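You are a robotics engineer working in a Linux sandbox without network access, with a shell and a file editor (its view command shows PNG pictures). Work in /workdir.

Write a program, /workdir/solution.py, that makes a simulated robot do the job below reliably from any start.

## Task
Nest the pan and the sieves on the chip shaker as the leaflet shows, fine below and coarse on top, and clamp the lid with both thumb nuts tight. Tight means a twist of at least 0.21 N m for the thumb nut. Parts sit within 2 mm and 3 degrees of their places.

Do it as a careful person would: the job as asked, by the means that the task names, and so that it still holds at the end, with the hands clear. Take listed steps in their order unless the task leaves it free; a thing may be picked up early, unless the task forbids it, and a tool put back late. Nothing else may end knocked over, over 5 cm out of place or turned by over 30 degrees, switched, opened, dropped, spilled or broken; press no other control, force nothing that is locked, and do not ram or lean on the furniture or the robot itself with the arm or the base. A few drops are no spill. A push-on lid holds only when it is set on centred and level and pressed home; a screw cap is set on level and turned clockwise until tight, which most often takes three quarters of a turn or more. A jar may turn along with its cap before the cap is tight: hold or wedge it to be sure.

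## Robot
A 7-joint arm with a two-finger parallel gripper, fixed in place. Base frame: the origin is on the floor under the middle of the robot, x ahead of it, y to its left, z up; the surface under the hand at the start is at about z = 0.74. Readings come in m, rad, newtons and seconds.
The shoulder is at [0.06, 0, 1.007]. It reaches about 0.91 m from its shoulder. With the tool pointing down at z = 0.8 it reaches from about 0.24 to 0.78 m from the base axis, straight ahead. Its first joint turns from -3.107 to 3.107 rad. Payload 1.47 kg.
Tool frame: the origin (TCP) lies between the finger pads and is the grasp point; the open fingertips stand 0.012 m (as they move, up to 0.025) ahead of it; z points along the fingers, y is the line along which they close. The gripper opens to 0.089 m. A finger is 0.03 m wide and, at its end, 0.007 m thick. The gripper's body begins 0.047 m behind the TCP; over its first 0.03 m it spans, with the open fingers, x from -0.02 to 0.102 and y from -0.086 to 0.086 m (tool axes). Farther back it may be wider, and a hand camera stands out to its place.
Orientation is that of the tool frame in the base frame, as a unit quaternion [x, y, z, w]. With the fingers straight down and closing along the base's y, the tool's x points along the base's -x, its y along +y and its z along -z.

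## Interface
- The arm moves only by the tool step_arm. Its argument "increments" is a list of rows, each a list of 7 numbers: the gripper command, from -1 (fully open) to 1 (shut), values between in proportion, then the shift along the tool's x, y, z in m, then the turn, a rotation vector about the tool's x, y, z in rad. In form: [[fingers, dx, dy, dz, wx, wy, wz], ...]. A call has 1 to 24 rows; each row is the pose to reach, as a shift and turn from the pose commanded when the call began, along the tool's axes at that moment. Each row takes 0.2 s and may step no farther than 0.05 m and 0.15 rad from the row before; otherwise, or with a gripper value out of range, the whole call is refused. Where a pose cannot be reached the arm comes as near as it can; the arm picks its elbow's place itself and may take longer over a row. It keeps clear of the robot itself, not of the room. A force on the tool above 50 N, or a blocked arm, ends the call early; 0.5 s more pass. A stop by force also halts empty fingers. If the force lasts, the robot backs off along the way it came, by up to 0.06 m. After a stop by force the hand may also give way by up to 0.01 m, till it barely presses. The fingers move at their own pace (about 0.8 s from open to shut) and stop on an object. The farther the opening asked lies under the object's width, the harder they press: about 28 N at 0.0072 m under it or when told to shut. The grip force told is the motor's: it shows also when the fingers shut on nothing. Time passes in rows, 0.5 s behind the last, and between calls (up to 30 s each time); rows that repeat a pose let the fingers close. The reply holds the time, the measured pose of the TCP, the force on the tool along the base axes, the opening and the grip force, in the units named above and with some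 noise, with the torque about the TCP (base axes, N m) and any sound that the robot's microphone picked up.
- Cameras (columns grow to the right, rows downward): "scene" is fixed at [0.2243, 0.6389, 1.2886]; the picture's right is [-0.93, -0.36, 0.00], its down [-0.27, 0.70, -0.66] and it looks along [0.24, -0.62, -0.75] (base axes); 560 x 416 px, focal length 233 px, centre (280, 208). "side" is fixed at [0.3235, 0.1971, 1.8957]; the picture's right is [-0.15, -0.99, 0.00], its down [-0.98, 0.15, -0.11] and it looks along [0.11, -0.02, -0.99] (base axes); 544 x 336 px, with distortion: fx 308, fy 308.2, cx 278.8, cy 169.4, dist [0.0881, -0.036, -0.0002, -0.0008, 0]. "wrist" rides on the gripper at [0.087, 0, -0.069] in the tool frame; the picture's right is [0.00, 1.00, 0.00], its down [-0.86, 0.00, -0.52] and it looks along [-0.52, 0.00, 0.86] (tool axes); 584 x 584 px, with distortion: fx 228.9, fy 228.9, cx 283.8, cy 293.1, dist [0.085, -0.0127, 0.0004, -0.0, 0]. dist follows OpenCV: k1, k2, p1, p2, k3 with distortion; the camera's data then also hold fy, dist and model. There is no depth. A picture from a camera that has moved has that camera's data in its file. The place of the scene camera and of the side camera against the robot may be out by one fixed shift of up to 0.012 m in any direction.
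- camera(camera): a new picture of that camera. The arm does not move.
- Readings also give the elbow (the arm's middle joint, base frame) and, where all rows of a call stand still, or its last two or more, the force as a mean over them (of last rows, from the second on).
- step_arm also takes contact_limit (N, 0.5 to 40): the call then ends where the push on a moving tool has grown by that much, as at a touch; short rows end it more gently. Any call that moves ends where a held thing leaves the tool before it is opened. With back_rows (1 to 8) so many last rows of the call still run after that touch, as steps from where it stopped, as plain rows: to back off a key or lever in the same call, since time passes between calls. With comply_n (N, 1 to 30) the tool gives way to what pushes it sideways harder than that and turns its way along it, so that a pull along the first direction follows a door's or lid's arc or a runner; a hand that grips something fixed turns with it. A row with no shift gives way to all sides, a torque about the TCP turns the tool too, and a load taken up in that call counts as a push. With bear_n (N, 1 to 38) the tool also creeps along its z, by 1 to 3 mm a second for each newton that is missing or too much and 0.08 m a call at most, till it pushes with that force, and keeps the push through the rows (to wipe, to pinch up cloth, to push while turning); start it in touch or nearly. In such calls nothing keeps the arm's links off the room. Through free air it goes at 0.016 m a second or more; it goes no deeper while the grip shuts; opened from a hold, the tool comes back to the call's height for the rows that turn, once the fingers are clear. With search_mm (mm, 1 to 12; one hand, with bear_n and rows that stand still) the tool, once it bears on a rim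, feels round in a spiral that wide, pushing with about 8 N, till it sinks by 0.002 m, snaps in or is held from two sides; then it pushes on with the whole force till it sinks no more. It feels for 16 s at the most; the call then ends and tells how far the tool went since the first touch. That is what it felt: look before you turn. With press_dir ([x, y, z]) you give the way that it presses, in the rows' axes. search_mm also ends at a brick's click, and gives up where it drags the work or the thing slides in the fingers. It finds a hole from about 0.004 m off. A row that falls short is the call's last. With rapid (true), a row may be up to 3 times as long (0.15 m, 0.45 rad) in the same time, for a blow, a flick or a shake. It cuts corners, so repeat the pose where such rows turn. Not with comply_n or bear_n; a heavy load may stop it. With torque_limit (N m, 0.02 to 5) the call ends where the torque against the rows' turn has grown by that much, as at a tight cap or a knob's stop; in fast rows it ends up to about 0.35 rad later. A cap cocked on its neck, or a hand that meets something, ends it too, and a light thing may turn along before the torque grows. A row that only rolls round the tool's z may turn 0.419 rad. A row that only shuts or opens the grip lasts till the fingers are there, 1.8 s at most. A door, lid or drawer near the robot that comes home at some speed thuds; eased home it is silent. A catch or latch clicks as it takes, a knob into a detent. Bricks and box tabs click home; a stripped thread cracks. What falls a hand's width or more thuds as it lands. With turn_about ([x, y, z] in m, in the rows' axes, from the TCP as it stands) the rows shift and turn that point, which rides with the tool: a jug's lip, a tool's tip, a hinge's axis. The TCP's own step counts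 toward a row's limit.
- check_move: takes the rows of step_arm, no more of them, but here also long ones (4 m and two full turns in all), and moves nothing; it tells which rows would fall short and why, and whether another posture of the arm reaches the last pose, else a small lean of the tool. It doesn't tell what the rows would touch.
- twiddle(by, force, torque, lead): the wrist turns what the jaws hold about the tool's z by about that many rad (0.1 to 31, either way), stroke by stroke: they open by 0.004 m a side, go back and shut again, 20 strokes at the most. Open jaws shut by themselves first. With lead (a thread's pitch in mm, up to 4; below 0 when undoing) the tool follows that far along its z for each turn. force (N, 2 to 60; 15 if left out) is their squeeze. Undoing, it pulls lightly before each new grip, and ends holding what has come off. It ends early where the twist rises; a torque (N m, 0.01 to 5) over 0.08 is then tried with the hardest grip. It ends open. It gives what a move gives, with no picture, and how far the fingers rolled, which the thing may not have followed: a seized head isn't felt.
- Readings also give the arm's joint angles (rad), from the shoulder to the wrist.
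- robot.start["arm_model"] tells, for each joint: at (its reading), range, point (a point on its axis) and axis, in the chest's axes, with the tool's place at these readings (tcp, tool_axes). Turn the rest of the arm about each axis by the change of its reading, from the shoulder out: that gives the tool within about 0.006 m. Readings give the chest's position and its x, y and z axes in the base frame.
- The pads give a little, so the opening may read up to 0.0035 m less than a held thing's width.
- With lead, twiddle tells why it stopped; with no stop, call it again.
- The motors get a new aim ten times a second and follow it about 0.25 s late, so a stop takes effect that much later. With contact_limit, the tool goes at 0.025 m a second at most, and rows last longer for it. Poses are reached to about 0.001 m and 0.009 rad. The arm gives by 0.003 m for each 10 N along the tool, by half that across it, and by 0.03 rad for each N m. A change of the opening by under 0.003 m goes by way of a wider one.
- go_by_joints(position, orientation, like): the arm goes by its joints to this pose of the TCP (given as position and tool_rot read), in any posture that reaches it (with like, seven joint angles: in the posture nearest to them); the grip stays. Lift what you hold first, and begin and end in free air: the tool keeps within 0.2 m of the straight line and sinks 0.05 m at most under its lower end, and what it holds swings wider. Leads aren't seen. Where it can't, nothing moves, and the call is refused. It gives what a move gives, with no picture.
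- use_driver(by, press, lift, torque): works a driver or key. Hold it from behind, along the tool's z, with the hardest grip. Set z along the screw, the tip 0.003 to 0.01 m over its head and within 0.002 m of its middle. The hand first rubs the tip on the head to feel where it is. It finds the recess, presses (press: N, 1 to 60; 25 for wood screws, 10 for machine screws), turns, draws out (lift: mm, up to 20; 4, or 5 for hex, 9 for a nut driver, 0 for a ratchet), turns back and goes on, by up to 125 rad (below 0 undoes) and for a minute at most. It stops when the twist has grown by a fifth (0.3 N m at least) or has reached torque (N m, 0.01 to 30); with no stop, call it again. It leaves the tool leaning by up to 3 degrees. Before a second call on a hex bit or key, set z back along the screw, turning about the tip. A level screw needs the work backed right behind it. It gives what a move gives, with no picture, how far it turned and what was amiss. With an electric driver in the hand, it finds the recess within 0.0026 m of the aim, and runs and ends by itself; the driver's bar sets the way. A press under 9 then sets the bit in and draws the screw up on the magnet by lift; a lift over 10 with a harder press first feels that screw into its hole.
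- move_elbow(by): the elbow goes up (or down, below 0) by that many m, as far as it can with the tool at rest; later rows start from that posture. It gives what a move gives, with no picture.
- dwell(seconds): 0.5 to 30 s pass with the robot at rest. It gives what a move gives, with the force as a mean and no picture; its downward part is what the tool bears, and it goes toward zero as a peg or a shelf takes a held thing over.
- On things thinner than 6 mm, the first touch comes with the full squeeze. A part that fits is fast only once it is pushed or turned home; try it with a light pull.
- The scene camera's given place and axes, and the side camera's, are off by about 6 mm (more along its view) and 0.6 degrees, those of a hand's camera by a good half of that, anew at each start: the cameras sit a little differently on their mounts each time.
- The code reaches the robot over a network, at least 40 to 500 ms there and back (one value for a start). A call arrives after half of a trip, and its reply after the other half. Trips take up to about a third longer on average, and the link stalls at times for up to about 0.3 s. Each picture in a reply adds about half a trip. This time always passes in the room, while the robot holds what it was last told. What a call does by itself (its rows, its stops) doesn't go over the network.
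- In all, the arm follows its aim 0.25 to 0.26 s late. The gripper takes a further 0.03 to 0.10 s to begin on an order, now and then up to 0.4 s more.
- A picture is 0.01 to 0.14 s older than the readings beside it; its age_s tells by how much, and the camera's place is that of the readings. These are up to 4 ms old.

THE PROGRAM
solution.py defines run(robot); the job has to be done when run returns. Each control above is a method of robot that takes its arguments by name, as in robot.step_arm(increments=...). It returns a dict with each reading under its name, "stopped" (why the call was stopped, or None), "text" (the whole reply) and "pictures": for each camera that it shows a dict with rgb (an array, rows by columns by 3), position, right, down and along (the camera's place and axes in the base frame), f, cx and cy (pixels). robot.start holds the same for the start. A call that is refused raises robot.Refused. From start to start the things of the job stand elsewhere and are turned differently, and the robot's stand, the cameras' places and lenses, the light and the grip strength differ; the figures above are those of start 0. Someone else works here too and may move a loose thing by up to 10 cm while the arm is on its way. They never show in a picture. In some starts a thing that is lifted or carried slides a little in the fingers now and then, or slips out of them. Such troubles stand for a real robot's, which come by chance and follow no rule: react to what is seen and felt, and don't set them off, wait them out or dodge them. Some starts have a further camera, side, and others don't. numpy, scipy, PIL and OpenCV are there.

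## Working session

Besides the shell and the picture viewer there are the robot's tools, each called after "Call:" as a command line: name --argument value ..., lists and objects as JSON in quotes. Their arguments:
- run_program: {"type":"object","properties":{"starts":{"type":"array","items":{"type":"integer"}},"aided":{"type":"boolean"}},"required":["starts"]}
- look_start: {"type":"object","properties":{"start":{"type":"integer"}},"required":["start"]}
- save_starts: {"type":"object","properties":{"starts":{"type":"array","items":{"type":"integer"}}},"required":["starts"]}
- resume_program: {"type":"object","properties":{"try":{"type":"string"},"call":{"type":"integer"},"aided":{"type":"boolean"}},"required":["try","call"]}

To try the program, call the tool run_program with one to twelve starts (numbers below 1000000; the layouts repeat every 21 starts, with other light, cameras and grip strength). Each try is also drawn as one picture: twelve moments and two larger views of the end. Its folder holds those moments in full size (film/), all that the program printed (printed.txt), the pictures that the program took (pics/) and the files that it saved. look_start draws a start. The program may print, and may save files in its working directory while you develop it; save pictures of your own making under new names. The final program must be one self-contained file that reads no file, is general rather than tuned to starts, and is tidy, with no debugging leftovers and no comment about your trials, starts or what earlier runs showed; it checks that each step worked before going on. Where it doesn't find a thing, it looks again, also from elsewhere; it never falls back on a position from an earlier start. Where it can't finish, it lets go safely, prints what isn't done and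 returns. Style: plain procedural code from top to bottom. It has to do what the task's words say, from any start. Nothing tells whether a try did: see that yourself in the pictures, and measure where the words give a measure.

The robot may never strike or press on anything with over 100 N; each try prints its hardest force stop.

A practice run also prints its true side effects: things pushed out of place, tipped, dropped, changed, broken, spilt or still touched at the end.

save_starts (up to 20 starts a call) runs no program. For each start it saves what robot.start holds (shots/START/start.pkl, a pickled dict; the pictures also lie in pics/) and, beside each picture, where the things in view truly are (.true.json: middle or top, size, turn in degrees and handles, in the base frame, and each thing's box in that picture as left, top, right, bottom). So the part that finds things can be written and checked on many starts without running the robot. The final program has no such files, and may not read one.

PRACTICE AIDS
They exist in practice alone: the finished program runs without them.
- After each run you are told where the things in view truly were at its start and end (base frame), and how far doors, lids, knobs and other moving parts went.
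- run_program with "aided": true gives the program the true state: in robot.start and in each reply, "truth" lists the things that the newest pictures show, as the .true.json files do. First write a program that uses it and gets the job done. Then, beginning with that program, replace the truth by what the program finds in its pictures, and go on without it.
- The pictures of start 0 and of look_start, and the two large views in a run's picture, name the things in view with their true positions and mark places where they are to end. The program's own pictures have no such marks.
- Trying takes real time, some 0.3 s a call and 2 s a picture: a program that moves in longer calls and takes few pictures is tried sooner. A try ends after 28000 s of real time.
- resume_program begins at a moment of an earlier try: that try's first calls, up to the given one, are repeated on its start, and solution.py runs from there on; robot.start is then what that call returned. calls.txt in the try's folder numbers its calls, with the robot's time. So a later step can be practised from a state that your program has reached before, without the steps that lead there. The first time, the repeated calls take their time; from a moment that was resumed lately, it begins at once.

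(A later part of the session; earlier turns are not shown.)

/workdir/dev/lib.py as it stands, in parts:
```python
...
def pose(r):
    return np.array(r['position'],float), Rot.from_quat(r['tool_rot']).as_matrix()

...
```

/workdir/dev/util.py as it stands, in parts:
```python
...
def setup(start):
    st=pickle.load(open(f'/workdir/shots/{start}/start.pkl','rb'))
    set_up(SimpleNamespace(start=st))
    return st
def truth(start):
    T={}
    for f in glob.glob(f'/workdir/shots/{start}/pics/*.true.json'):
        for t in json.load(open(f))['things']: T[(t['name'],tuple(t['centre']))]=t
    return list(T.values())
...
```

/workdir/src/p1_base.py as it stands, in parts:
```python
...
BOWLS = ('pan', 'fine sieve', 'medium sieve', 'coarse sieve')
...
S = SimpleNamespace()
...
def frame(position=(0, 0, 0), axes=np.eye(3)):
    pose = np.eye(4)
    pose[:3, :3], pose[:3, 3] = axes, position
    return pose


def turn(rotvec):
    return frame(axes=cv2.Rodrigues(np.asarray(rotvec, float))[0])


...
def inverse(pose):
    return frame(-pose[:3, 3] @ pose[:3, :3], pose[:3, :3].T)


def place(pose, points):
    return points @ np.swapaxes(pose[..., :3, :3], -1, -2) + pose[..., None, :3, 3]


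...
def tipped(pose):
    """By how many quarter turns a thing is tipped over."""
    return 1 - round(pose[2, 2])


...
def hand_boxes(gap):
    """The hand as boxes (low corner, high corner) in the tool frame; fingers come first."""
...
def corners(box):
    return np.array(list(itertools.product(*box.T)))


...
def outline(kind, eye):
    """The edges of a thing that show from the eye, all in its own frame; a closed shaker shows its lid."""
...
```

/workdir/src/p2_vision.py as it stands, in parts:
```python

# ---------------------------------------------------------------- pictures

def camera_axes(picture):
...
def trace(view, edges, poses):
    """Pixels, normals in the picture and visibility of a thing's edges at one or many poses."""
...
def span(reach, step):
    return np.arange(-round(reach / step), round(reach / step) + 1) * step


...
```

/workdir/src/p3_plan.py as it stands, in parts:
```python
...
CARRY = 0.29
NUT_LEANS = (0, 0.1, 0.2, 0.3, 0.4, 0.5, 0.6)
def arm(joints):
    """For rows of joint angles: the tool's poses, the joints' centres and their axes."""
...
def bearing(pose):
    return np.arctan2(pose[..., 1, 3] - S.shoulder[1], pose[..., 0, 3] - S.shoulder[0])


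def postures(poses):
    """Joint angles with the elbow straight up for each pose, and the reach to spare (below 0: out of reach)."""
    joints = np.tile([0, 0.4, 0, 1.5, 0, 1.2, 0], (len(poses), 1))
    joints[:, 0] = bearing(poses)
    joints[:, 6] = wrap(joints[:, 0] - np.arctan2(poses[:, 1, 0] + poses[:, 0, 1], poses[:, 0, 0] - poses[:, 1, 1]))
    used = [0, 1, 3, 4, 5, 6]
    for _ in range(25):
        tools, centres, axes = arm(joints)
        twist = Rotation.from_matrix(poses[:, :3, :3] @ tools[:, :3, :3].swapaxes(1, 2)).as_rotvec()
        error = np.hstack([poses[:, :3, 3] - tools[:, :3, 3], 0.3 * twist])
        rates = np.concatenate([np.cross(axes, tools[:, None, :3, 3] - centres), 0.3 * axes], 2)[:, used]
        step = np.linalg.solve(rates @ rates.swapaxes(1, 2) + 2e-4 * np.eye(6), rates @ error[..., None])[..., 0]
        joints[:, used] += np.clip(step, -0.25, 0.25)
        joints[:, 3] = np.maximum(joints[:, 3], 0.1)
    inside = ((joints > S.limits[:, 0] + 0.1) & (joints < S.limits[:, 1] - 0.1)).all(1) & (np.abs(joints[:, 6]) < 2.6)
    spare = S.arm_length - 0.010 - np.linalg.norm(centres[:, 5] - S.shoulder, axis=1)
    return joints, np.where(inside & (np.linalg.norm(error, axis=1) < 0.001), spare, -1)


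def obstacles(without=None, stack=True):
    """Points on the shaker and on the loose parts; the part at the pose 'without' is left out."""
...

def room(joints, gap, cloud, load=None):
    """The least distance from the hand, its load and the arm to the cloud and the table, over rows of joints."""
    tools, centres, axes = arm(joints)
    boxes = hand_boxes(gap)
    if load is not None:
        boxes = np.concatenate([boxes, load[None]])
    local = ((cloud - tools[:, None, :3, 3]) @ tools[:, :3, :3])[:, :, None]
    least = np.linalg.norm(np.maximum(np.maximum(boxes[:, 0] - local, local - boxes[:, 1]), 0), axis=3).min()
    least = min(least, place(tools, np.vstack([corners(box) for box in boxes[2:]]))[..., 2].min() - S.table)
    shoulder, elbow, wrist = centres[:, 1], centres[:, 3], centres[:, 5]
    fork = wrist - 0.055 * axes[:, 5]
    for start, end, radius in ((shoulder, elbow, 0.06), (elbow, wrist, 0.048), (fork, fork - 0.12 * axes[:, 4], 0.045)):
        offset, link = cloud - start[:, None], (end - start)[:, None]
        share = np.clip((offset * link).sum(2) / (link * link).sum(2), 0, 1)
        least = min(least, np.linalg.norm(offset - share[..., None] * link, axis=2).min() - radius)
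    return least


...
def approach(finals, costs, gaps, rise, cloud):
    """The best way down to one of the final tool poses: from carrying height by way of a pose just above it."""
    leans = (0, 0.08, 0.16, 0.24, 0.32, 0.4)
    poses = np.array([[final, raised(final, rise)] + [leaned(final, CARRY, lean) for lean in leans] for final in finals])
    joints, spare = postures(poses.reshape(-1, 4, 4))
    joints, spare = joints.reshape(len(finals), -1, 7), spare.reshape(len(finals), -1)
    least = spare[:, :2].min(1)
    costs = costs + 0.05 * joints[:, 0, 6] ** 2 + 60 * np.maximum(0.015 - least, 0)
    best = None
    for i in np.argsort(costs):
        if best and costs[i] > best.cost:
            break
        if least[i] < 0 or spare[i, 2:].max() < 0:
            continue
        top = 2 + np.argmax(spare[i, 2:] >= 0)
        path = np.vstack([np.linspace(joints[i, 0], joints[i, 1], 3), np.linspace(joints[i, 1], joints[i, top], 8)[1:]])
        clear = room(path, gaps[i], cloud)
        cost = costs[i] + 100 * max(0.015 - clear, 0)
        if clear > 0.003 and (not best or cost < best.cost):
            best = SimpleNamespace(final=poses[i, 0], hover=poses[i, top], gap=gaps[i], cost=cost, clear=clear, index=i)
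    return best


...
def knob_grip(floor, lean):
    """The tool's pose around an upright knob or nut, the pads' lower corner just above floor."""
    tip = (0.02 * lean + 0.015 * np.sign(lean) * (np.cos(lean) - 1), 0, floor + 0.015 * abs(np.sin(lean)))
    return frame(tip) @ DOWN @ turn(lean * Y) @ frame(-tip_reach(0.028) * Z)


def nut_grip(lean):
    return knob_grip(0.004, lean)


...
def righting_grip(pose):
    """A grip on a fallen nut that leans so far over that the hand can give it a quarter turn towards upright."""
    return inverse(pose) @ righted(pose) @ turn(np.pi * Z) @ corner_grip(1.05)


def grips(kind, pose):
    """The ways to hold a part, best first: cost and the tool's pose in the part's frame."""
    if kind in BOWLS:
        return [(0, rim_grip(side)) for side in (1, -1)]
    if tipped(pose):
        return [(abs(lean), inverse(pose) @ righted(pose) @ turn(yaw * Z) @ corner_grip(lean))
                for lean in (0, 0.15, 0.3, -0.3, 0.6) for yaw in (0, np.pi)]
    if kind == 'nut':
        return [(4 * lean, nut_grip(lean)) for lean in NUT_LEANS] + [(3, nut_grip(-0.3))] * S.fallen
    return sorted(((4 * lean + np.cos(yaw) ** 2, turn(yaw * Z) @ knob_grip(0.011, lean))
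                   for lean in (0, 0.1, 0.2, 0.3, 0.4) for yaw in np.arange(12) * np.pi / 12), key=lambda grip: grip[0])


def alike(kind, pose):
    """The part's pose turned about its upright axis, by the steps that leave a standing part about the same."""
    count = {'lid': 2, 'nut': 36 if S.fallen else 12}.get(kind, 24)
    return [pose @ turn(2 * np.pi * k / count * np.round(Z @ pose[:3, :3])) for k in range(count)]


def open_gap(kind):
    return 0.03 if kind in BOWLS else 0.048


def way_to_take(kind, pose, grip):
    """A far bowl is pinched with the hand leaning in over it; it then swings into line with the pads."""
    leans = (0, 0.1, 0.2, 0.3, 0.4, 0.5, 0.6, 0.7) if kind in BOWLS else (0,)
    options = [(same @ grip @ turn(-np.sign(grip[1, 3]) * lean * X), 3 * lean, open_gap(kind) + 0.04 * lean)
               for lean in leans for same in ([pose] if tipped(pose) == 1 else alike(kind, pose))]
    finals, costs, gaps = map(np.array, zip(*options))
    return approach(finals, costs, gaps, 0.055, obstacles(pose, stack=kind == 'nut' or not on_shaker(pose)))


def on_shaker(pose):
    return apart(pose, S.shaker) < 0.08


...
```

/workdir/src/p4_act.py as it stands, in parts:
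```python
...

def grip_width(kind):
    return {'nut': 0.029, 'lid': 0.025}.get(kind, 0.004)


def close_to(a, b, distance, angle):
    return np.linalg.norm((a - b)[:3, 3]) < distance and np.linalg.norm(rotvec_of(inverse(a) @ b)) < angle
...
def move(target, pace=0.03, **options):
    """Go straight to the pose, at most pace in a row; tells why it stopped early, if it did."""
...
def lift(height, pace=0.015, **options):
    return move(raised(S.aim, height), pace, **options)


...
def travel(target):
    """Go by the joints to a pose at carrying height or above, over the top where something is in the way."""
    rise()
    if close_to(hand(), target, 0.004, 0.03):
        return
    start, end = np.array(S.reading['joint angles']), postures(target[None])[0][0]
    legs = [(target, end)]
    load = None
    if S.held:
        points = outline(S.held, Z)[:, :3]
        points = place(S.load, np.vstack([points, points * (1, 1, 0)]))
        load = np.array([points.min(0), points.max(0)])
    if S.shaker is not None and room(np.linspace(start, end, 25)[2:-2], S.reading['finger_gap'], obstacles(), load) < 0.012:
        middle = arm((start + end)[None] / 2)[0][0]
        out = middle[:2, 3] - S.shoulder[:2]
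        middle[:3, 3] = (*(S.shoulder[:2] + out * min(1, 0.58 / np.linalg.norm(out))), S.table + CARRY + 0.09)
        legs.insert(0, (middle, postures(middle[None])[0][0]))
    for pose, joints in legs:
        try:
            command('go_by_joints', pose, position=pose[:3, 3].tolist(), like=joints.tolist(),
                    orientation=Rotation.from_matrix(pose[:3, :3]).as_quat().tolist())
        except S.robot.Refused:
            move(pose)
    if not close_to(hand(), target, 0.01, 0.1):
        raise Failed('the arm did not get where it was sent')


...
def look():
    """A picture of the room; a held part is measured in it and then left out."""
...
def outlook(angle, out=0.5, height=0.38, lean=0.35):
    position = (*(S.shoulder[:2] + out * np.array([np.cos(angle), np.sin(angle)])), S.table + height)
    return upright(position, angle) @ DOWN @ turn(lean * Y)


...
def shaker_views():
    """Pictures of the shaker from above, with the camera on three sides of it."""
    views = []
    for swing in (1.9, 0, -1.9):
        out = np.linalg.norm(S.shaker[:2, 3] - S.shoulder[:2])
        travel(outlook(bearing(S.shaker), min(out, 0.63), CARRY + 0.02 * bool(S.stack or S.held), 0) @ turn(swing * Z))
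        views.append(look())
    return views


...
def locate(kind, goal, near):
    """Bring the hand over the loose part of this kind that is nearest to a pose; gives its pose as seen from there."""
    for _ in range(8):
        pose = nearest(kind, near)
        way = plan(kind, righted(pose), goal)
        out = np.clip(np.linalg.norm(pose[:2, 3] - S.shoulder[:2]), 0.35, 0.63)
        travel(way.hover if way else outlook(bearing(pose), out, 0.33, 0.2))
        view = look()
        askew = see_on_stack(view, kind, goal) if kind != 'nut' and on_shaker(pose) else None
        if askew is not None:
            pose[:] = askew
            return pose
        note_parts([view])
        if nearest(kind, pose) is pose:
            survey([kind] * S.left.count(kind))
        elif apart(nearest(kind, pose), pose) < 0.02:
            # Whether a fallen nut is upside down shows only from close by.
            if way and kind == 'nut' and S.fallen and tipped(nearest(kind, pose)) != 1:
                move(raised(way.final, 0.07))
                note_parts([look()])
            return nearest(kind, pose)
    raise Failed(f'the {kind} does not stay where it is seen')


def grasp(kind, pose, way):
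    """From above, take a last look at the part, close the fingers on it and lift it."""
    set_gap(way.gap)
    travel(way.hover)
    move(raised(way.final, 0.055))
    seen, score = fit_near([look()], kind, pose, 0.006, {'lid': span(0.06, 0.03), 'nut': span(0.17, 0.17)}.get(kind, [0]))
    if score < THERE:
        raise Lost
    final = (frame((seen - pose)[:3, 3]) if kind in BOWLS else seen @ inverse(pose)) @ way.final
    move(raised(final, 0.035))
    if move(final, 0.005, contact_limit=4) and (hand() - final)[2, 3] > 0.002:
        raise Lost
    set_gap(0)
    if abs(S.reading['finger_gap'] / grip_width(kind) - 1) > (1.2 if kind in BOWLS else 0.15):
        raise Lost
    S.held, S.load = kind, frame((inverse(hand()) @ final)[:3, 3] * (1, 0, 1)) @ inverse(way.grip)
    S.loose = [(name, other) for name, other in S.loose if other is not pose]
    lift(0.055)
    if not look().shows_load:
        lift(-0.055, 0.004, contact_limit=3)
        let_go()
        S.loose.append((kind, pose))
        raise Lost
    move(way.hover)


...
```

View /workdir/runs/028_start47/film.png

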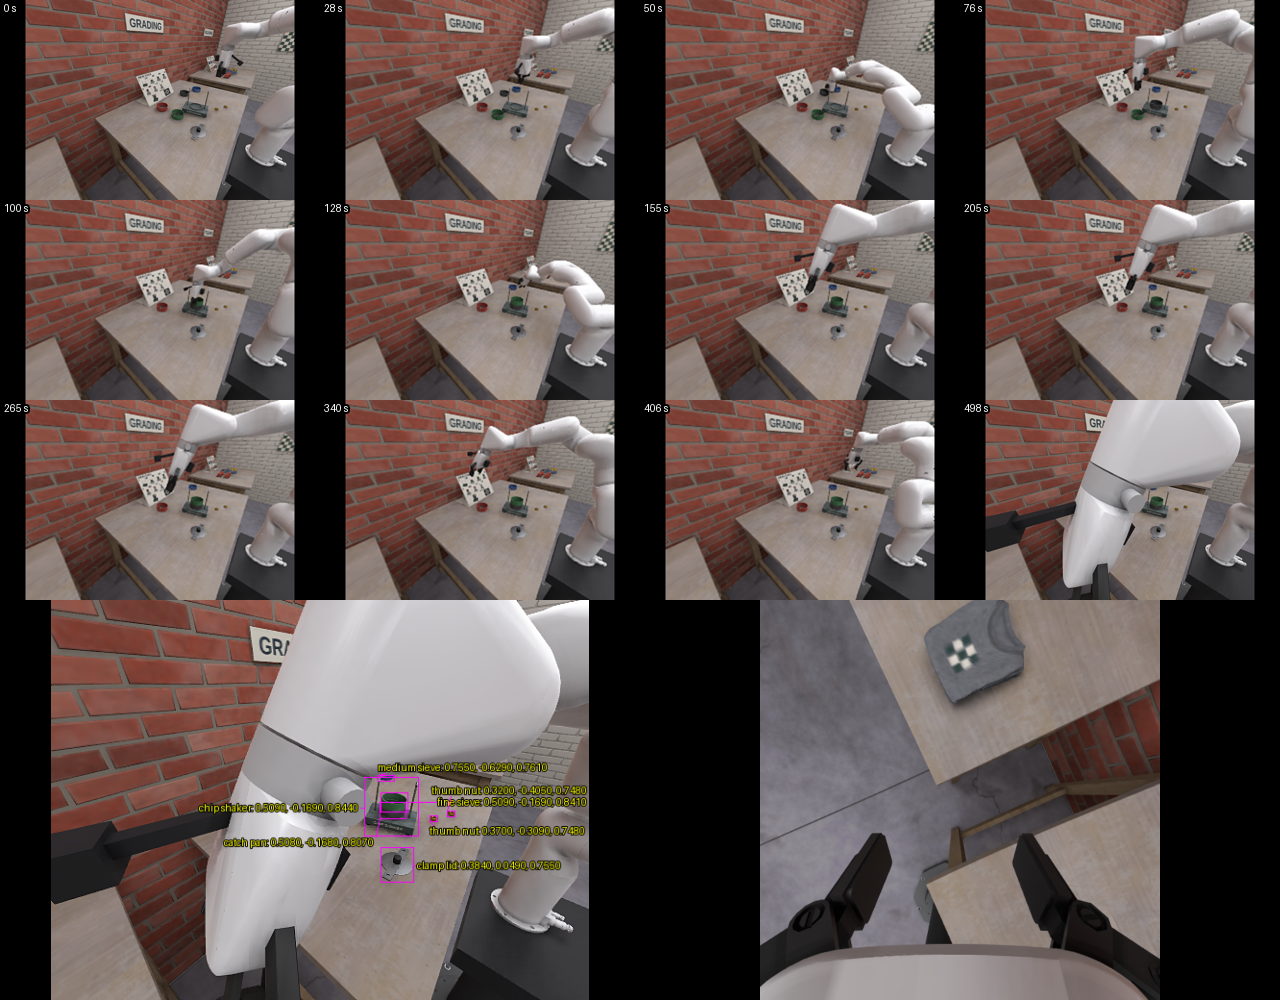

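```bash
cd /workdir; cat > t34.py <<'E'
import glob,re,collections
rows=[]
for f in sorted(glob.glob('runs/*/trace.txt')):
    L=open(f).read().split('\n')
    for i,l in enumerate(L):
        m=re.search(r'> grasp \[(pan|\w+ sieve), <(\S+) (\S+) .*way\(<(\S+) (\S+) (\S+) y(\S+) t([\d.]+)',l)
        if not m: continue
        tilt=float(m.group(8)); res='ok'; gs=[]; load=''
        for k in L[i+1:i+40]:
            if re.search(r'#\d+\s+> ',k) and 'grasp' not in k: break
            g=re.search(r' g ([\d.]+)',k)
            if g: gs.append(float(g.group(1)))
            if ' load ' in k and not load: load=k.split('load')[1]
            if '! grasp' in k: res='LOST'; break
        rows.append((tilt,f.split('/')[1],m.group(1),m.group(2),m.group(3),res,gs[-3:],load))
print(collections.Counter((round(r[0]/5.73),r[5]) for r in rows))
for r in sorted(rows):
    if r[0]>14 or r[5]!='ok': print(*r)
E
python3 t34.py; cat t11.py; cat dev/util.py
```

```text
Counter({(0, 'ok'): 210, (1, 'ok'): 35, (2, 'ok'): 24, (0, 'LOST'): 22, (3, 'ok'): 12, (4, 'ok'): 7, (7, 'ok'): 6, (5, 'ok'): 3, (6, 'LOST'): 2, (1, 'LOST'): 1, (6, 'ok'): 1, (2, 'LOST'): 1, (3, 'LOST'): 1, (5, 'LOST'): 1})
0.0 014_start1 pan 0.4833 0.2937 LOST [0.03] 
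0.0 014_start1 pan 0.4833 0.2937 LOST [0.03] 
0.0 014_start6 coarse sieve 0.7347 -0.0010 LOST [0.0301, 0.0049, 0.0] 
0.0 016_start0 pan 0.6782 -0.1183 LOST [0.03, 0.03, 0.03] 
0.0 016_start3 coarse sieve 0.6299 -0.0107 LOST [0.0299, 0.0, 0.0] 
0.0 016_start6 pan 0.6235 -0.2055 LOST [0.005, 0.005, 0.0299]  [ 0.0005 -0.0495  0.0461] axis [ 0.  0. -1.] False
0.0 016_start6 pan 0.6235 -0.2055 LOST [0.005, 0.005, 0.0299]  [ 0.0007 -0.0495  0.0441] axis [ 0.  0. -1.] False
0.0 016_start6 pan 0.6235 -0.2055 LOST [0.005, 0.005, 0.0301]  [ 0.0018 -0.0495  0.044 ] axis [ 0.  0. -1.] False
0.0 016_start6 pan 0.6235 -0.2055 LOST [0.0299] 
0.0 016_start6 pan 0.6235 -0.2055 LOST [0.0299] 
0.0 016_start6 pan 0.6235 -0.2055 LOST [0.0299] 
0.0 016_start6 pan 0.6235 -0.2055 LOST [0.0301] 
0.0 016_start7 pan 0.2922 -0.6361 LOST [0.0302, 0.0301, 0.0301] 
0.0 016_start7 pan 0.4121 -0.4893 LOST [0.0045, 0.0045, 0.03]  [ 0.0003 -0.0495  0.0441] axis [ 0.  0. -1.] False
0.0 016_start7 pan 0.4121 -0.4893 LOST [0.005, 0.005, 0.0303]  [ 0.0003 -0.0495  0.0443] axis [ 0.  0. -1.] False
0.0 023_start22 coarse sieve 0.5198 0.5449 LOST [0.0299] 
0.0 023_start23 fine sieve 0.6030 0.0847 LOST [0.0301, 0.0301] 
0.0 023_start25 medium sieve 0.2650 -0.6776 LOST [0.005, 0.005, 0.0]  [-0.      0.0484  0.0436] axis [-0.0016 -0.0011 -1.    ] True
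0.0 026_start13 medium sieve 0.4065 -0.2037 LOST [0.0303, 0.0045, 0.0] 
0.0 026_start8 fine sieve 0.7410 0.1690 LOST [0.0301, 0.0301] 
0.0 028_start41 medium sieve 0.4241 -0.1793 LOST [0.0299, 0.0048, 0.0] 
0.0 028_start45 coarse sieve 0.6302 -0.0116 LOST [0.0301] 
5.7 012_start1 medium sieve 0.8278 0.0926 LOST [0.034, 0.034, 0.034] 
11.3 026_start19 pan 0.4977 -0.0606 LOST [0.0299, 0.0299, 0.0111] 
17.2 012_start3 medium sieve 0.6434 -0.5889 ok [0.0044, 0.0044, 0.0044]  [-0.0007 -0.0484  0.0447] [ 0.0029 -0.0208  0.0001] axis [ 0.0208  0.0029 -0.9998]
17.2 012_start6 medium sieve 0.6889 -0.5153 ok [0.0042, 0.0042, 0.0042]  [-0.0001  0.0484  0.0443] [-0.0015 -0.0088  0.0003] axis [ 0.0088 -0.0015 -1.    ]
17.2 014_start3 medium sieve 0.6433 -0.5885 ok [0.0046, 0.0046, 0.0046]  [ 0.0001 -0.0484  0.0449] axis [-0.0025  0.0029 -1.    ] True
17.2 014_start6 medium sieve 0.6889 -0.5156 ok [0.005, 0.005, 0.005]  [-0.0002  0.0485  0.0462] axis [ 0.0039 -0.0016 -1.    ] True
17.2 016_start2 medium sieve 0.5063 -0.6747 ok [0.0047, 0.0047, 0.0047]  [-0.0013  0.0488  0.0453] axis [ 0.0061 -0.0019 -1.    ] True
17.2 016_start3 medium sieve 0.6428 -0.5882 ok [0.0045, 0.0045, 0.0045]  [-0.0002 -0.0483  0.045 ] axis [ 0.0015  0.0002 -1.    ] True
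17.2 020_start6 medium sieve 0.6883 -0.5149 ok [0.0047, 0.0047, 0.0047]  [0.0003 0.0482 0.0426] axis [-0.0146 -0.0003 -0.9999] True
17.2 023_start23 medium sieve 0.5050 -0.6753 ok [0.0047, 0.0047, 0.0047]  [-0.0007  0.0488  0.0449] axis [-0.0096  0.0009 -1.    ] True
17.2 024_start2 medium sieve 0.5031 -0.6773 ok [0.005, 0.005, 0.0444]  [-0.001  -0.0489  0.0445] axis [ 0.006   0.0007 -1.    ] True
17.2 025_start2 medium sieve 0.5047 -0.6742 ok [0.0048, 0.0048, 0.0048]  [-0.0011  0.0485  0.0445] axis [ 0.0048  0.0003 -1.    ] True
17.2 026_start2 medium sieve 0.5025 -0.6765 ok [0.0048, 0.0048, 0.0048]  [-0.0013  0.0487  0.0455] axis [ 0.0076 -0.0018 -1.    ] True
17.2 028_start44 medium sieve 0.5031 -0.6776 LOST [0.0049, 0.0049, 0.0]  [-0.0012  0.0488  0.0445] axis [-0.0012  0.0008 -1.    ] True
17.2 028_start48 medium sieve 0.6883 -0.5150 ok [0.0047, 0.0047, 0.0047]  [-0.0001  0.0483  0.0432] axis [ 0.0011 -0.0045 -1.    ] True
22.9 016_start12 pan 0.8043 -0.3804 ok [0.0047, 0.0047, 0.0047]  [-0.0011 -0.0486  0.0448] axis [ 0.0145 -0.0003 -0.9999] True
22.9 020_start12 pan 0.8046 -0.3800 ok [0.0047, 0.0047, 0.0047]  [-0.001  -0.0487  0.0447] axis [ 0.0128 -0.0011 -0.9999] True
22.9 020_start3 medium sieve 0.6428 -0.5883 ok [0.0049, 0.0049, 0.0049]  [-0.0013 -0.0488  0.0458] axis [ 0.0016  0.0024 -1.    ] True
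22.9 022_start12 pan 0.8046 -0.3800 ok [0.0046, 0.0046, 0.0046]  [-0.0007 -0.0486  0.0455] axis [ 0.0025 -0.0014 -1.    ] True
22.9 023_start24 medium sieve 0.6436 -0.5880 ok [0.0046, 0.0046, 0.0046]  [-0.0018 -0.0489  0.0452] axis [ 0.0298  0.0021 -0.9996] True
22.9 024_start12 pan 0.8043 -0.3801 ok [0.0049, 0.0049, 0.0439]  [-0.0011 -0.0486  0.0458] axis [ 0.0051 -0.0015 -1.    ] True
22.9 028_start45 medium sieve 0.6437 -0.5888 ok [0.0049, 0.0049, 0.0049]  [-0.0012 -0.0488  0.0431] axis [ 0.0069  0.0047 -1.    ] True
28.6 012_start5 medium sieve 0.6899 -0.5890 ok [0.0046, 0.0046, 0.0046]  [0.0003 0.0482 0.046 ] [-0.0045  0.0006  0.0001] axis [-0.0006 -0.0045 -1.    ]
28.6 014_start5 medium sieve 0.6898 -0.5899 ok [0.0049, 0.0049, 0.0049]  [0.0009 0.0485 0.0468] axis [-0.006  -0.0046 -1.    ] True
28.6 016_start5 medium sieve 0.6900 -0.5897 ok [0.0047, 0.0047, 0.0047]  [0.0009 0.0485 0.0471] axis [-0.0013 -0.0052 -1.    ] True
28.6 028_start44 medium sieve 0.5123 -0.7118 LOST [0.0499, 0.0049, 0.0] 
34.4 023_start26 medium sieve 0.6891 -0.5896 ok [0.0051, 0.0051, 0.0051]  [0.0001 0.0482 0.0504] axis [ 0.0027 -0.0007 -1.    ] True
34.4 028_start44 medium sieve 0.5166 -0.7352 LOST [0.0538, 0.0045, 0.0] 
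34.4 028_start47 medium sieve 0.6903 -0.5905 LOST [0.054, 0.0049, 0.0] 
40.1 014_start8 medium sieve 0.7277 -0.5698 ok [0.0045, 0.0045, 0.0045]  [-0.0007  0.0483  0.0524] axis [ 0.0111 -0.0011 -0.9999] True
40.1 016_start8 medium sieve 0.7274 -0.5693 ok [0.0045, 0.0045, 0.0045]  [-0.0009  0.0483  0.0522] axis [ 0.0111 -0.     -0.9999] True
40.1 024_start8 medium sieve 0.7276 -0.5700 ok [0.0042, 0.0042, 0.0441]  [-0.0007  0.0484  0.0512] axis [ 0.0146 -0.0028 -0.9999] True
40.1 025_start8 medium sieve 0.7272 -0.5691 ok [0.0049, 0.0049, 0.0046]  [-0.0006  0.0484  0.0511] axis [ 0.0126 -0.0016 -0.9999] True
40.1 026_start8 medium sieve 0.7274 -0.5697 ok [0.0044, 0.0044, 0.0044]  [-0.0008  0.0483  0.0515] axis [ 0.0171 -0.0028 -0.9998] True
40.1 028_start50 medium sieve 0.7280 -0.5701 ok [0.0044, 0.0044, 0.0044]  [-0.0005  0.0479  0.0506] axis [ 0.018  -0.0041 -0.9998] True
exec(open('dev/util.py').read())
for s in map(int,sys.argv[1:]):
    st=setup(s); T=truth(s)
    P=lambda t:upright((*t['centre'][:2],0.74),np.radians(t['yaw']))
    S.loose=[(NAMES.get(t['name'],t['name']),P(t)) for t in T if t['name']!='chip shaker']
    S.shaker=[P(t) for t in T if t['name']=='chip shaker'][0]
    S.on_table=[p[:2,3] for k,p in S.loose]
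    out=f'{s:2d} |'
    t0=time.time()
    for i,kind in enumerate(list(S.left)):
        goal=goal_of(i)
        pose=nearest(kind,goal)
        w=plan(kind,pose,goal)
        S.loose=[x for x in S.loose if x[1] is not pose]
        if not w: out+=f' {kind} FAIL'
        elif w.goal is not goal: out+=f' {kind} ASIDE'
        else:
            p=way_to_put(kind,goal,w.grip)
            bad=sum(way_to_put(kind,goal,w.grip@frame(d)) is None for d in 0.005*np.array([X,-X,Z,-Z]))
            out+=f' {kind[:4]} L{tilt_of(w.final):.1f} c{w.clear*1000:.0f},{p.clear*1000:.0f}'+'!'*bad
            if kind=='nut':
                g,hi,lo=turning_grip(goal); h2,l2=turning_range(goal,w.grip); out+=f' R{h2-l2:.1f} S{tilt_of(g):.1f},{hi-lo:.1f}'
        if i<4: S.stack=BASE_H+i*0.034+BOWL_H
        if i==4: S.lid=frame(STACK_H*Z)
    print(out,f'{time.time()-t0:.1f}s')
import pickle, json, glob, time, sys
src=''.join(open(f'/workdir/src/{f}').read() for f in sorted(__import__('os').listdir('/workdir/src')) if f.endswith('.py'))
exec(compile(src,'src','exec'))
np.set_printoptions(precision=4,suppress=True,linewidth=170)
def tool(r): return frame(r['position'],Rotation.from_quat(r['tool_rot']).as_matrix())
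def setup(start):
    st=pickle.load(open(f'/workdir/shots/{start}/start.pkl','rb'))
    set_up(SimpleNamespace(start=st))
    return st
def truth(start):
    T={}
    for f in glob.glob(f'/workdir/shots/{start}/pics/*.true.json'):
        for t in json.load(open(f))['things']: T[(t['name'],tuple(t['centre']))]=t
    return list(T.values())
def loadview(f):
    r=pickle.load(open(f,'rb')); pic=r['pictures']['wrist']
    if 'state' in r: st=r['state']
    else:
        R=camera_axes(pic)@S.told_axes.T
        st=dict(position=pic['position']-np.array([-1.82,-1.06,0.05])*1e-3-R@[0.0867,0,-0.0692],finger_gap=0.089)
    v=make_view(pic,st); v.rgb=pic['rgb']; return v
def overlay(v,items,size=584,crop=True,pad=20):
    px=[]
    for kind,pose in items:
        p,n,seen=trace(v,edges_in(v,kind,pose),pose); px.append(p[seen] if seen.any() else p)
    px=np.vstack(px) if px else np.zeros((0,2))
    if crop:
        c=(px.min(0)+px.max(0))/2; h=(px.max(0)-px.min(0)).max()/2+pad; lo=c-h; s=size/(2*h)
    else: lo=np.zeros(2); s=size/584
    M=np.array([[s,0,-lo[0]*s],[0,s,-lo[1]*s]])
    im=cv2.warpAffine(v.rgb[...,::-1].copy(),M,(size,size),flags=cv2.INTER_CUBIC)
    m=cv2.warpAffine(v.open,M,(size,size),flags=cv2.INTER_NEAREST)
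    cv2.drawContours(im,cv2.findContours(m,cv2.RETR_LIST,cv2.CHAIN_APPROX_SIMPLE)[0],-1,(255,0,255),1)
    for q in (px-lo)*s: cv2.circle(im,(int(q[0]*16),int(q[1]*16)),16 if crop else 8,(0,255,255),-1,cv2.LINE_AA,4)
    return im
def sheet(ims,n=3,f='/tmp/a.png'):
    ims=list(ims)
    while len(ims)%n: ims.append(ims[0]*0)
    cv2.imwrite(f,np.vstack([np.hstack(ims[i:i+n]) for i in range(0,len(ims),n)]))
NAMES={'chip shaker':'shaker','catch pan':'pan','clamp lid':'lid','thumb nut':'nut'}
def dbg(f,state=True):
    d=pickle.load(open(f,'rb'))
    if state:
        for k,v in d['S'].items(): setattr(S,k,v)
    pic=dict(d['pic'],rgb=cv2.imdecode(d['png'],1))
    v=make_view(pic,d['state']); v.rgb=pic['rgb']; v.truth=d['truth']; v.where=d['where']; v.state=d['state']; v.f=f
    return v
def tpose(t):
    c=t['centre']; return upright((c[0],c[1],c[2]-t['size'][2]/2+(S.table-0.74)),np.radians(t['yaw']))
def label(im,text):
    cv2.putText(im,text,(4,14),0,0.45,(0,0,255),1); return im
```

```bash
cd /workdir; grep -B3 -h "! grasp Lost" /dev/null; for f in runs/0[12]*/trace.txt; do grep -n -B1 -E "^ *[0-9.]+ #[0-9]+ +(step|go_b).* g 0\.0 " $f | grep -E "(step|go_b).* g 0\.0 " | head -4 | sed -E "s/ M \[[^]]*\]//; s/ +/ /g" | cut -c1-200 | sed "s|^|$(echo $f | cut -d/ -f2) |"; done; python3 - <<'E'
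exec(open('/workdir/dev/util.py').read())
st=setup(5); print(S.arm_length, S.shoulder, np.linalg.norm(S.tool_at[:3,3]-S.points[5]))
import glob
for s in range(21):
    T=truth(s); st=setup(s)
    print(s, S.shoulder[2].round(3), sorted([(round(float(np.linalg.norm(np.array(t['centre'][:2])-S.shoulder[:2])),2),t['name'][:6]) for t in T])[-3:])
E
```

```text
012_start5 610: 718.5 #399 step 13 {'torque_limit': 0.28} <0.4430 -0.1857 0.9580 y31.6 t0.8 v> F [-21.3, -8.5, -0.8] g 0.0 j3 -0.061 
012_start5 611: 720.5 #400 step 13 {'torque_limit': 0.28} <0.4426 -0.1841 0.9582 y20.6 t0.2 v> F [0.2, -1.0, 0.5] g 0.0 j3 -0.049 stopped in row 6: the held thing left the tool; the commanded pose is 
014_start10 418: 320.2 #199 step 5 <0.4165 -0.2404 0.8261 y16.0 t28.8 v> F [0.0, 0.1, 0.5] g 0.0 j3 -0.099 stopped in row 5: the held thing left the tool; the commanded pose is 
014_start6 272: 251.2 #143 step 5 <0.7328 0.0465 0.8388 y-0.1 t0.3 v> F [-0.1, 0.3, -1.0] g 0.0 j3 0.009 
016_start3 191: 158.9 #97 step 2 <0.6296 0.0383 0.7836 y0.2 t0.1 v> e [-0.3, 0.3, -0.2] F [0.1, 0.2, -0.6] g 0.0 mean force: [0.06, 0.08, -0.07]
016_start3 192: 160.5 #98 step 5 <0.6304 0.0371 0.8393 y0.2 t0.1 v> e [0.5, -0.9, 0.5] F [-0.3, -0.6, 0.3] g 0.0 
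020_start6 562: 460.4 #280 step 8 <0.4247 -0.1528 1.0324 y-19.9 t0.2 v> e [-0.3, 1.5, 2.3] F [-0.5, 0.1, 0.5] g 0.0 stopped in row 8: the held thing left the tool; th heard: thud
023_start25 53: 59.0 #27 go_b 0 <0.3843 -0.4907 1.0481 y-58.0 t7.2 v> e [150.7, -76.7, 19.7] F [-1.4, -2.2, 2.6] g 0.0 the held thing left the tool; the commanded pose i heard: thud
023_start25 181: 148.0 #81 step 8 <0.3004 -0.6422 1.0288 y-44.9 t9.1 v> e [0.4, 0.4, 0.4] F [-1.4, 0.3, -0.2] g 0.0 heard: thud
025_start13 771: 647.4 #413 go_b 0 <0.2718 -0.1502 1.0338 y-34.6 t30.1 v> e [-129.8, 52.8, 5.6] F [0.3, 0.7, -0.4] g 0.0 the held thing left the tool; the commanded pose i 
026_start13 194: 132.9 #89 step 5 <0.4250 -0.1594 0.8378 y-29.9 t0.1 v> e [-2.8, 0.2, -1.3] F [-0.4, -0.6, 0.3] g 0.0 stopped in row 5: the held thing left the tool; th 
028_start41 139: 108.0 #63 step 5 <0.4323 -0.1298 0.8408 y-15.1 t0.1 v> e [0.1, 1.6, 0.3] F [0.7, -0.5, 0.2] g 0.0 
028_start44 197: 142.9 #90 step 8 <0.4904 -0.6288 1.0314 y14.7 t25.9 v> e [0.1, 1.0, 2.5] F [-0.5, -0.3, 0.4] g 0.0 stopped in row 8: the held thing left the tool; th heard: thud
028_start44 228: 162.9 #103 step 5 <0.5002 -0.6641 0.8370 y14.9 t28.6 v> e [0.4, 0.4, -0.9] F [1.4, 0.3, -0.5] g 0.0 
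028_start44 256: 186.6 #116 step 5 <0.4823 -0.6998 0.8388 y-134.9 t34.2 v> e [0.3, 0.2, 0.9] F [-0.3, 0.2, 0.9] g 0.0 stopped in row 5: the held thing left the tool; th 
028_start45 338: 286.1 #155 step 5 <0.4067 -0.2174 0.8244 y-38.6 t17.2 v> e [0.6, -0.3, -0.0] F [0.7, -0.1, -0.8] g 0.0 
028_start47 149: 126.3 #73 step 5 <0.6496 -0.5676 0.8348 y-119.8 t34.4 v> e [-0.3, 0.1, 0.7] F [-0.4, 0.3, 0.1] g 0.0 
0.6488782562925416 [ 0.0599 -0.0003  1.0071] 0.2582336926119442
0 1.007 [(0.63, 'fine s'), (0.66, 'medium'), (0.77, 'coarse')]
1 1.007 [(0.71, 'thumb '), (0.75, 'catch '), (0.77, 'medium')]
2 1.007 [(0.71, 'coarse'), (0.76, 'catch '), (0.81, 'medium')]
3 1.007 [(0.62, 'fine s'), (0.68, 'chip s'), (0.83, 'medium')]
4 1.007 [(0.7, 'fine s'), (0.71, 'medium'), (0.75, 'catch ')]
5 1.007 [(0.69, 'coarse'), (0.79, 'catch '), (0.86, 'medium')]
6 1.007 [(0.68, 'fine s'), (0.77, 'thumb '), (0.81, 'medium')]
7 1.007 [(0.67, 'coarse'), (0.68, 'catch '), (0.75, 'fine s')]
8 1.007 [(0.65, 'catch '), (0.7, 'fine s'), (0.88, 'medium')]
9 1.007 [(0.69, 'medium'), (0.71, 'fine s'), (0.72, 'coarse')]
10 1.007 [(0.69, 'fine s'), (0.71, 'catch '), (0.78, 'medium')]
11 1.007 [(0.7, 'coarse'), (0.7, 'thumb '), (0.8, 'catch ')]
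12 1.007 [(0.71, 'thumb '), (0.73, 'thumb '), (0.84, 'catch ')]
13 1.007 [(0.6, 'thumb '), (0.67, 'catch '), (0.76, 'coarse')]
14 1.007 [(0.67, 'medium'), (0.7, 'coarse'), (0.77, 'fine s')]
15 1.007 [(0.62, 'chip s'), (0.63, 'fine s'), (0.73, 'catch ')]
16 1.007 [(0.63, 'chip s'), (0.64, 'thumb '), (0.73, 'fine s')]
17 1.007 [(0.65, 'thumb '), (0.68, 'coarse'), (0.8, 'fine s')]
18 1.007 [(0.65, 'thumb '), (0.72, 'medium'), (0.75, 'catch ')]
19 1.007 [(0.65, 'coarse'), (0.66, 'thumb '), (0.78, 'catch ')]
20 1.007 [(0.64, 'catch '), (0.69, 'thumb '), (0.72, 'coarse')]
```

```bash
cd /workdir; cat > t35.py <<'E'
# moves of loose things that happened before the hand had touched them; landing places after slips
import glob,re,numpy as np
for f in sorted(glob.glob('runs/0[12]*/trace.txt')):
    first={}; touched=set(); L=open(f).read().split('\n'); nuts=[]; held=None
    for l in L:
        m=re.search(r'> grasp \[([a-z ]+), <(\S+) (\S+)',l)
        if m: held=m.group(1)
        if held and re.search(r' step .* g 0\.0(0|2[5-9]|1)',l) and 'mean force' in l: touched.add(held)
        if ' look ' in l:
            for name,x,y,z in re.findall(r'(catch pan|\w+ sieve|clamp lid|thumb nut|chip shaker)\[(\S+), (\S+), (\S+)\]',l):
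                k={'catch pan':'pan','clamp lid':'lid','thumb nut':'nut'}.get(name,name); p=np.array([float(x),float(y)])
                if k in touched: continue
                first.setdefault(k,[])
                if len(first[k])<(2 if k=='nut' else 1):
                    if all(np.linalg.norm(p-q)>0.004 for q in first[k]): first[k].append(p)
                elif all(np.linalg.norm(p-q)>0.01 for q in first[k]):
                    q=min(first[k],key=lambda q:np.linalg.norm(p-q)); first[k].append(p)
                    print(f.split('/')[1],l.split()[0],k,q,p,'d',np.linalg.norm(p-q).round(3),'out',np.linalg.norm(q-[.06,0]).round(2),np.linalg.norm(p-[.06,0]).round(2))
E
python3 t35.py
```

```text
012_start1 142.5 medium sieve [0.828 0.092] [0.844 0.146] d 0.056 out 0.77 0.8
012_start5 722.3 chip shaker [ 0.509 -0.169] [ 0.502 -0.155] d 0.016 out 0.48 0.47
016_start0 49.5 pan [ 0.679 -0.118] [ 0.696 -0.177] d 0.061 out 0.63 0.66
016_start7 45.7 pan [ 0.292 -0.636] [ 0.207 -0.677] d 0.094 out 0.68 0.69
022_start0 252.5 nut [0.493 0.047] [ 0.534 -0.015] d 0.074 out 0.44 0.47
022_start12 211.5 nut [ 0.701 -0.305] [ 0.761 -0.284] d 0.064 out 0.71 0.76
023_start22 171.1 coarse sieve [0.518 0.541] [0.566 0.514] d 0.055 out 0.71 0.72
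023_start23 92.2 fine sieve [0.603 0.085] [0.681 0.059] d 0.082 out 0.55 0.62
024_start1 303.2 fine sieve [0.221 0.618] [0.206 0.623] d 0.016 out 0.64 0.64
024_start7 418.4 pan [ 0.292 -0.636] [ 0.291 -0.646] d 0.01 out 0.68 0.69
024_start8 324.1 pan [ 0.641 -0.284] [ 0.644 -0.264] d 0.02 out 0.65 0.64
026_start8 118.1 fine sieve [0.739 0.166] [0.714 0.235] d 0.073 out 0.7 0.69
028_start45 195.4 coarse sieve [ 0.63  -0.011] [ 0.683 -0.047] d 0.064 out 0.57 0.62
```

```bash
cd /workdir; cp -r src src_bak_028; python3 - <<'E'
import re
def sub(f,a,b):
    s=open(f).read(); assert s.count(a)==1,(f,a,s.count(a)); open(f,'w').write(s.replace(a,b))
p='src/p3_plan.py'
sub(p,'''def postures(poses):''','''def how_far(pose):
    """Horizontal distance from the shoulder."""
    return np.linalg.norm(pose[:2, 3] - S.shoulder[:2])


def postures(poses):''')
sub(p,'''def room(joints, gap, cloud, load=None):
    """The least distance from the hand, its load and the arm to the cloud and the table, over rows of joints."""
    tools, centres, axes = arm(joints)
    boxes = hand_boxes(gap)
    if load is not None:
        boxes = np.concatenate([boxes, load[None]])
    local = ((cloud - tools[:, None, :3, 3]) @ tools[:, :3, :3])[:, :, None]
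    least = np.linalg.norm(np.maximum(np.maximum(boxes[:, 0] - local, local - boxes[:, 1]), 0), axis=3).min()
    least = min(least, place(tools, np.vstack([corners(box) for box in boxes[2:]]))[..., 2].min() - S.table)
''','''def room(joints, gap, cloud, loaded=False):
    """The least distance from the hand, its load and the arm to the cloud and the table, over rows of joints."""
    tools, centres, axes = arm(joints)
    boxes = hand_boxes(gap)
    least = place(tools, np.vstack([corners(box) for box in boxes[2:]]))[..., 2].min() - S.table
    if loaded:
        points = place(S.load, hull_points(S.held))
        boxes = np.concatenate([boxes, [[points.min(0), points.max(0)]]])
    local = ((cloud - tools[:, None, :3, 3]) @ tools[:, :3, :3])[:, :, None]
    outside = np.maximum(np.maximum(boxes[:, 0] - local, local - boxes[:, 1]), 0)
    least = min(least, np.linalg.norm(outside, axis=3).min())
''')
sub(p,'''def grips(kind, pose):
    """The ways to hold a part, best first: cost and the tool's pose in the part's frame."""
''','''def grips(kind, pose, goal):
    """The ways to hold a part: cost and the tool's pose in the part's frame. The steepest only serve to fetch it nearer."""
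    steep = () if on_shaker(goal) else (0.75, 0.9)
''')
sub(p,'''        return [(4 * lean, nut_grip(lean)) for lean in NUT_LEANS] + [(3, nut_grip(-0.3))] * S.fallen
    return sorted(((4 * lean + np.cos(yaw) ** 2, turn(yaw * Z) @ knob_grip(0.011, lean))
                   for lean in (0, 0.1, 0.2, 0.3, 0.4) for yaw in np.arange(12) * np.pi / 12), key=lambda grip: grip[0])
''','''        return [(4 * lean, nut_grip(lean)) for lean in NUT_LEANS + steep] + [(3, nut_grip(-0.3))] * S.fallen
    return [(4 * lean + np.cos(yaw) ** 2, turn(yaw * Z) @ knob_grip(0.011, lean))
            for lean in (0, 0.1, 0.2, 0.3, 0.4) + steep for yaw in np.arange(12) * np.pi / 12]
''')
sub(p,'''    leans = (0, 0.1, 0.2, 0.3, 0.4, 0.5, 0.6, 0.7) if kind in BOWLS else (0,)
    options = [(same @ grip @ turn(-np.sign(grip[1, 3]) * lean * X), 3 * lean, open_gap(kind) + 0.04 * lean)
               for lean in leans for same in ([pose] if tipped(pose) == 1 else alike(kind, pose))]
    finals, costs, gaps = map(np.array, zip(*options))
    return approach(finals, costs, gaps, 0.055, obstacles(pose, stack=kind == 'nut' or not on_shaker(pose)))
''','''    pads, options = frame(0.016 * Z), []
    for lean in np.arange(10 if kind in BOWLS else 1) * 0.1:
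        leaning = grip @ pads @ turn(-np.sign(grip[1, 3]) * lean * X) @ inverse(pads)
        options += [(same @ leaning, 3 * lean, open_gap(kind) + 0.01 * lean)
                    for same in ([pose] if tipped(pose) == 1 else alike(kind, pose))]
    finals, costs, gaps = map(np.array, zip(*options))
    return approach(finals, costs, gaps, 0.055, obstacles(pose, stack=kind == 'nut' or not on_shaker(pose)))


def way_inward(way):
    """The way up with a part held at the edge of the reach, once it is brought nearer just above the table."""
    cloud, ways = obstacles(), [way]
    for heading in bearing(way.final) + span(0.8, 0.4):
        for length in np.arange(1, 6) * 0.03:
            final = frame((-length * np.cos(heading), -length * np.sin(heading), 0.006)) @ way.final
            if room(postures(final[None])[0], grip_width(S.held), cloud, loaded=True) < 0.008:
                break
            ways.append(approach(final[None], np.zeros(1), [way.gap], 0.055, cloud))
    return min(filter(None, ways), key=lambda way: how_far(way.final) + 0.02 * way.cost)
''')
sub(p,'''    best = None
    for cost, grip in grips(kind, pose) if tipped(goal) == tipped(pose) else [(0, righting_grip(pose))]:
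''','''    best, options = None, grips(kind, pose, goal) if tipped(goal) == tipped(pose) else [(0, righting_grip(pose))]
    for cost, grip in sorted(options, key=lambda option: option[0]):
''')
sub(p,'''def open_gap(kind):''','''def grip_width(kind):
    return {'nut': 0.029, 'lid': 0.025}.get(kind, 0.004)


def open_gap(kind):''')
p='src/p4_act.py'
sub(p,'''def grip_width(kind):
    return {'nut': 0.029, 'lid': 0.025}.get(kind, 0.004)


''','')
sub(p,'''    load = None
    if S.held:
        points = outline(S.held, Z)[:, :3]
        points = place(S.load, np.vstack([points, points * (1, 1, 0)]))
        load = np.array([points.min(0), points.max(0)])
    if S.shaker is not None and room(np.linspace(start, end, 25)[2:-2], S.reading['finger_gap'], obstacles(), load) < 0.012:
''','''    path = np.linspace(start, end, 25)[2:-2]
    if S.shaker is not None and room(path, S.reading['finger_gap'], obstacles(), loaded=bool(S.held)) < 0.012:
''')
sub(p,'''        out = np.linalg.norm(S.shaker[:2, 3] - S.shoulder[:2])
        travel(outlook(bearing(S.shaker), min(out, 0.63), CARRY + 0.02 * bool(S.stack or S.held), 0) @ turn(swing * Z))
''','''        height = CARRY + 0.02 * bool(S.stack or S.held)
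        travel(outlook(bearing(S.shaker), min(how_far(S.shaker), 0.63), height, 0) @ turn(swing * Z))
''')
sub(p,'''        out = np.clip(np.linalg.norm(pose[:2, 3] - S.shoulder[:2]), 0.35, 0.63)
        travel(way.hover if way else outlook(bearing(pose), out, 0.33, 0.2))
''','''        out = np.clip(how_far(pose), 0.35, 0.63)
        travel(way.hover if way else outlook(bearing(pose), out, 0.33, 0.2 + 1.5 * max(how_far(pose) - out, 0)))
''')
sub(p,'''    lift(0.055)
    if not look().shows_load:''','''    if how_far(pose) > 0.77:
        way = way_inward(way)
        move(way.final, 0.015)
    lift(0.055)
    if not look().shows_load:''')
p='src/p1_base.py'
sub(p,'''# ---------------------------------------------------------------- pictures
''','''def hull_points(kind):
    """Points that span a part, in its own frame."""
    points = outline(kind, Z)[:, :3]
    return np.vstack([points, points * (1, 1, 0)])


# ---------------------------------------------------------------- pictures
''') if 'pictures\n' in open(p).read() and '# ---------------------------------------------------------------- pictures' in open(p).read() else None
E
grep -n "^# -----" src/*.py; grep -n "def hide_load" -A8 src/*.py
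```

```text
src/p1_base.py:41:# ---------------------------------------------------------------- geometry
src/p1_base.py:137:# ---------------------------------------------------------------- the things' edges
src/p2_vision.py:3:# ---------------------------------------------------------------- pictures
src/p2_vision.py:161:# ---------------------------------------------------------------- finding things
src/p3_plan.py:3:# ---------------------------------------------------------------- the arm's reach and room
src/p3_plan.py:118:# ---------------------------------------------------------------- grips
src/p4_act.py:3:# ---------------------------------------------------------------- moving
src/p4_act.py:91:# ---------------------------------------------------------------- keeping track of the things
src/p4_act.py:210:# ---------------------------------------------------------------- taking a part
src/p4_act.py:292:# ---------------------------------------------------------------- putting a part in its place
src/p4_act.py:375:# ---------------------------------------------------------------- the nuts
src/p5_setup.py:3:# ---------------------------------------------------------------- the job
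src/p2_vision.py:36:def hide_load(view):
src/p2_vision.py-37-    """Mark where the held part hides the room."""
src/p2_vision.py-38-    points = 1.04 * outline(S.held, Z)[:, :3]
src/p2_vision.py-39-    points = np.vstack([points, points * (1, 1, 0)])
src/p2_vision.py-40-    for piece in (points[np.linalg.norm(points[:, :2], axis=1) < 0.056], points[np.abs(points[:, 1]) < 0.016]):
src/p2_vision.py-41-        pixels = project(view, place(view.hand @ S.load, piece))
src/p2_vision.py-42-        cv2.fillConvexPoly(view.open, cv2.convexHull(pixels.round().astype(np.int32)), 0)
src/p2_vision.py-43-
src/p2_vision.py-44-
```

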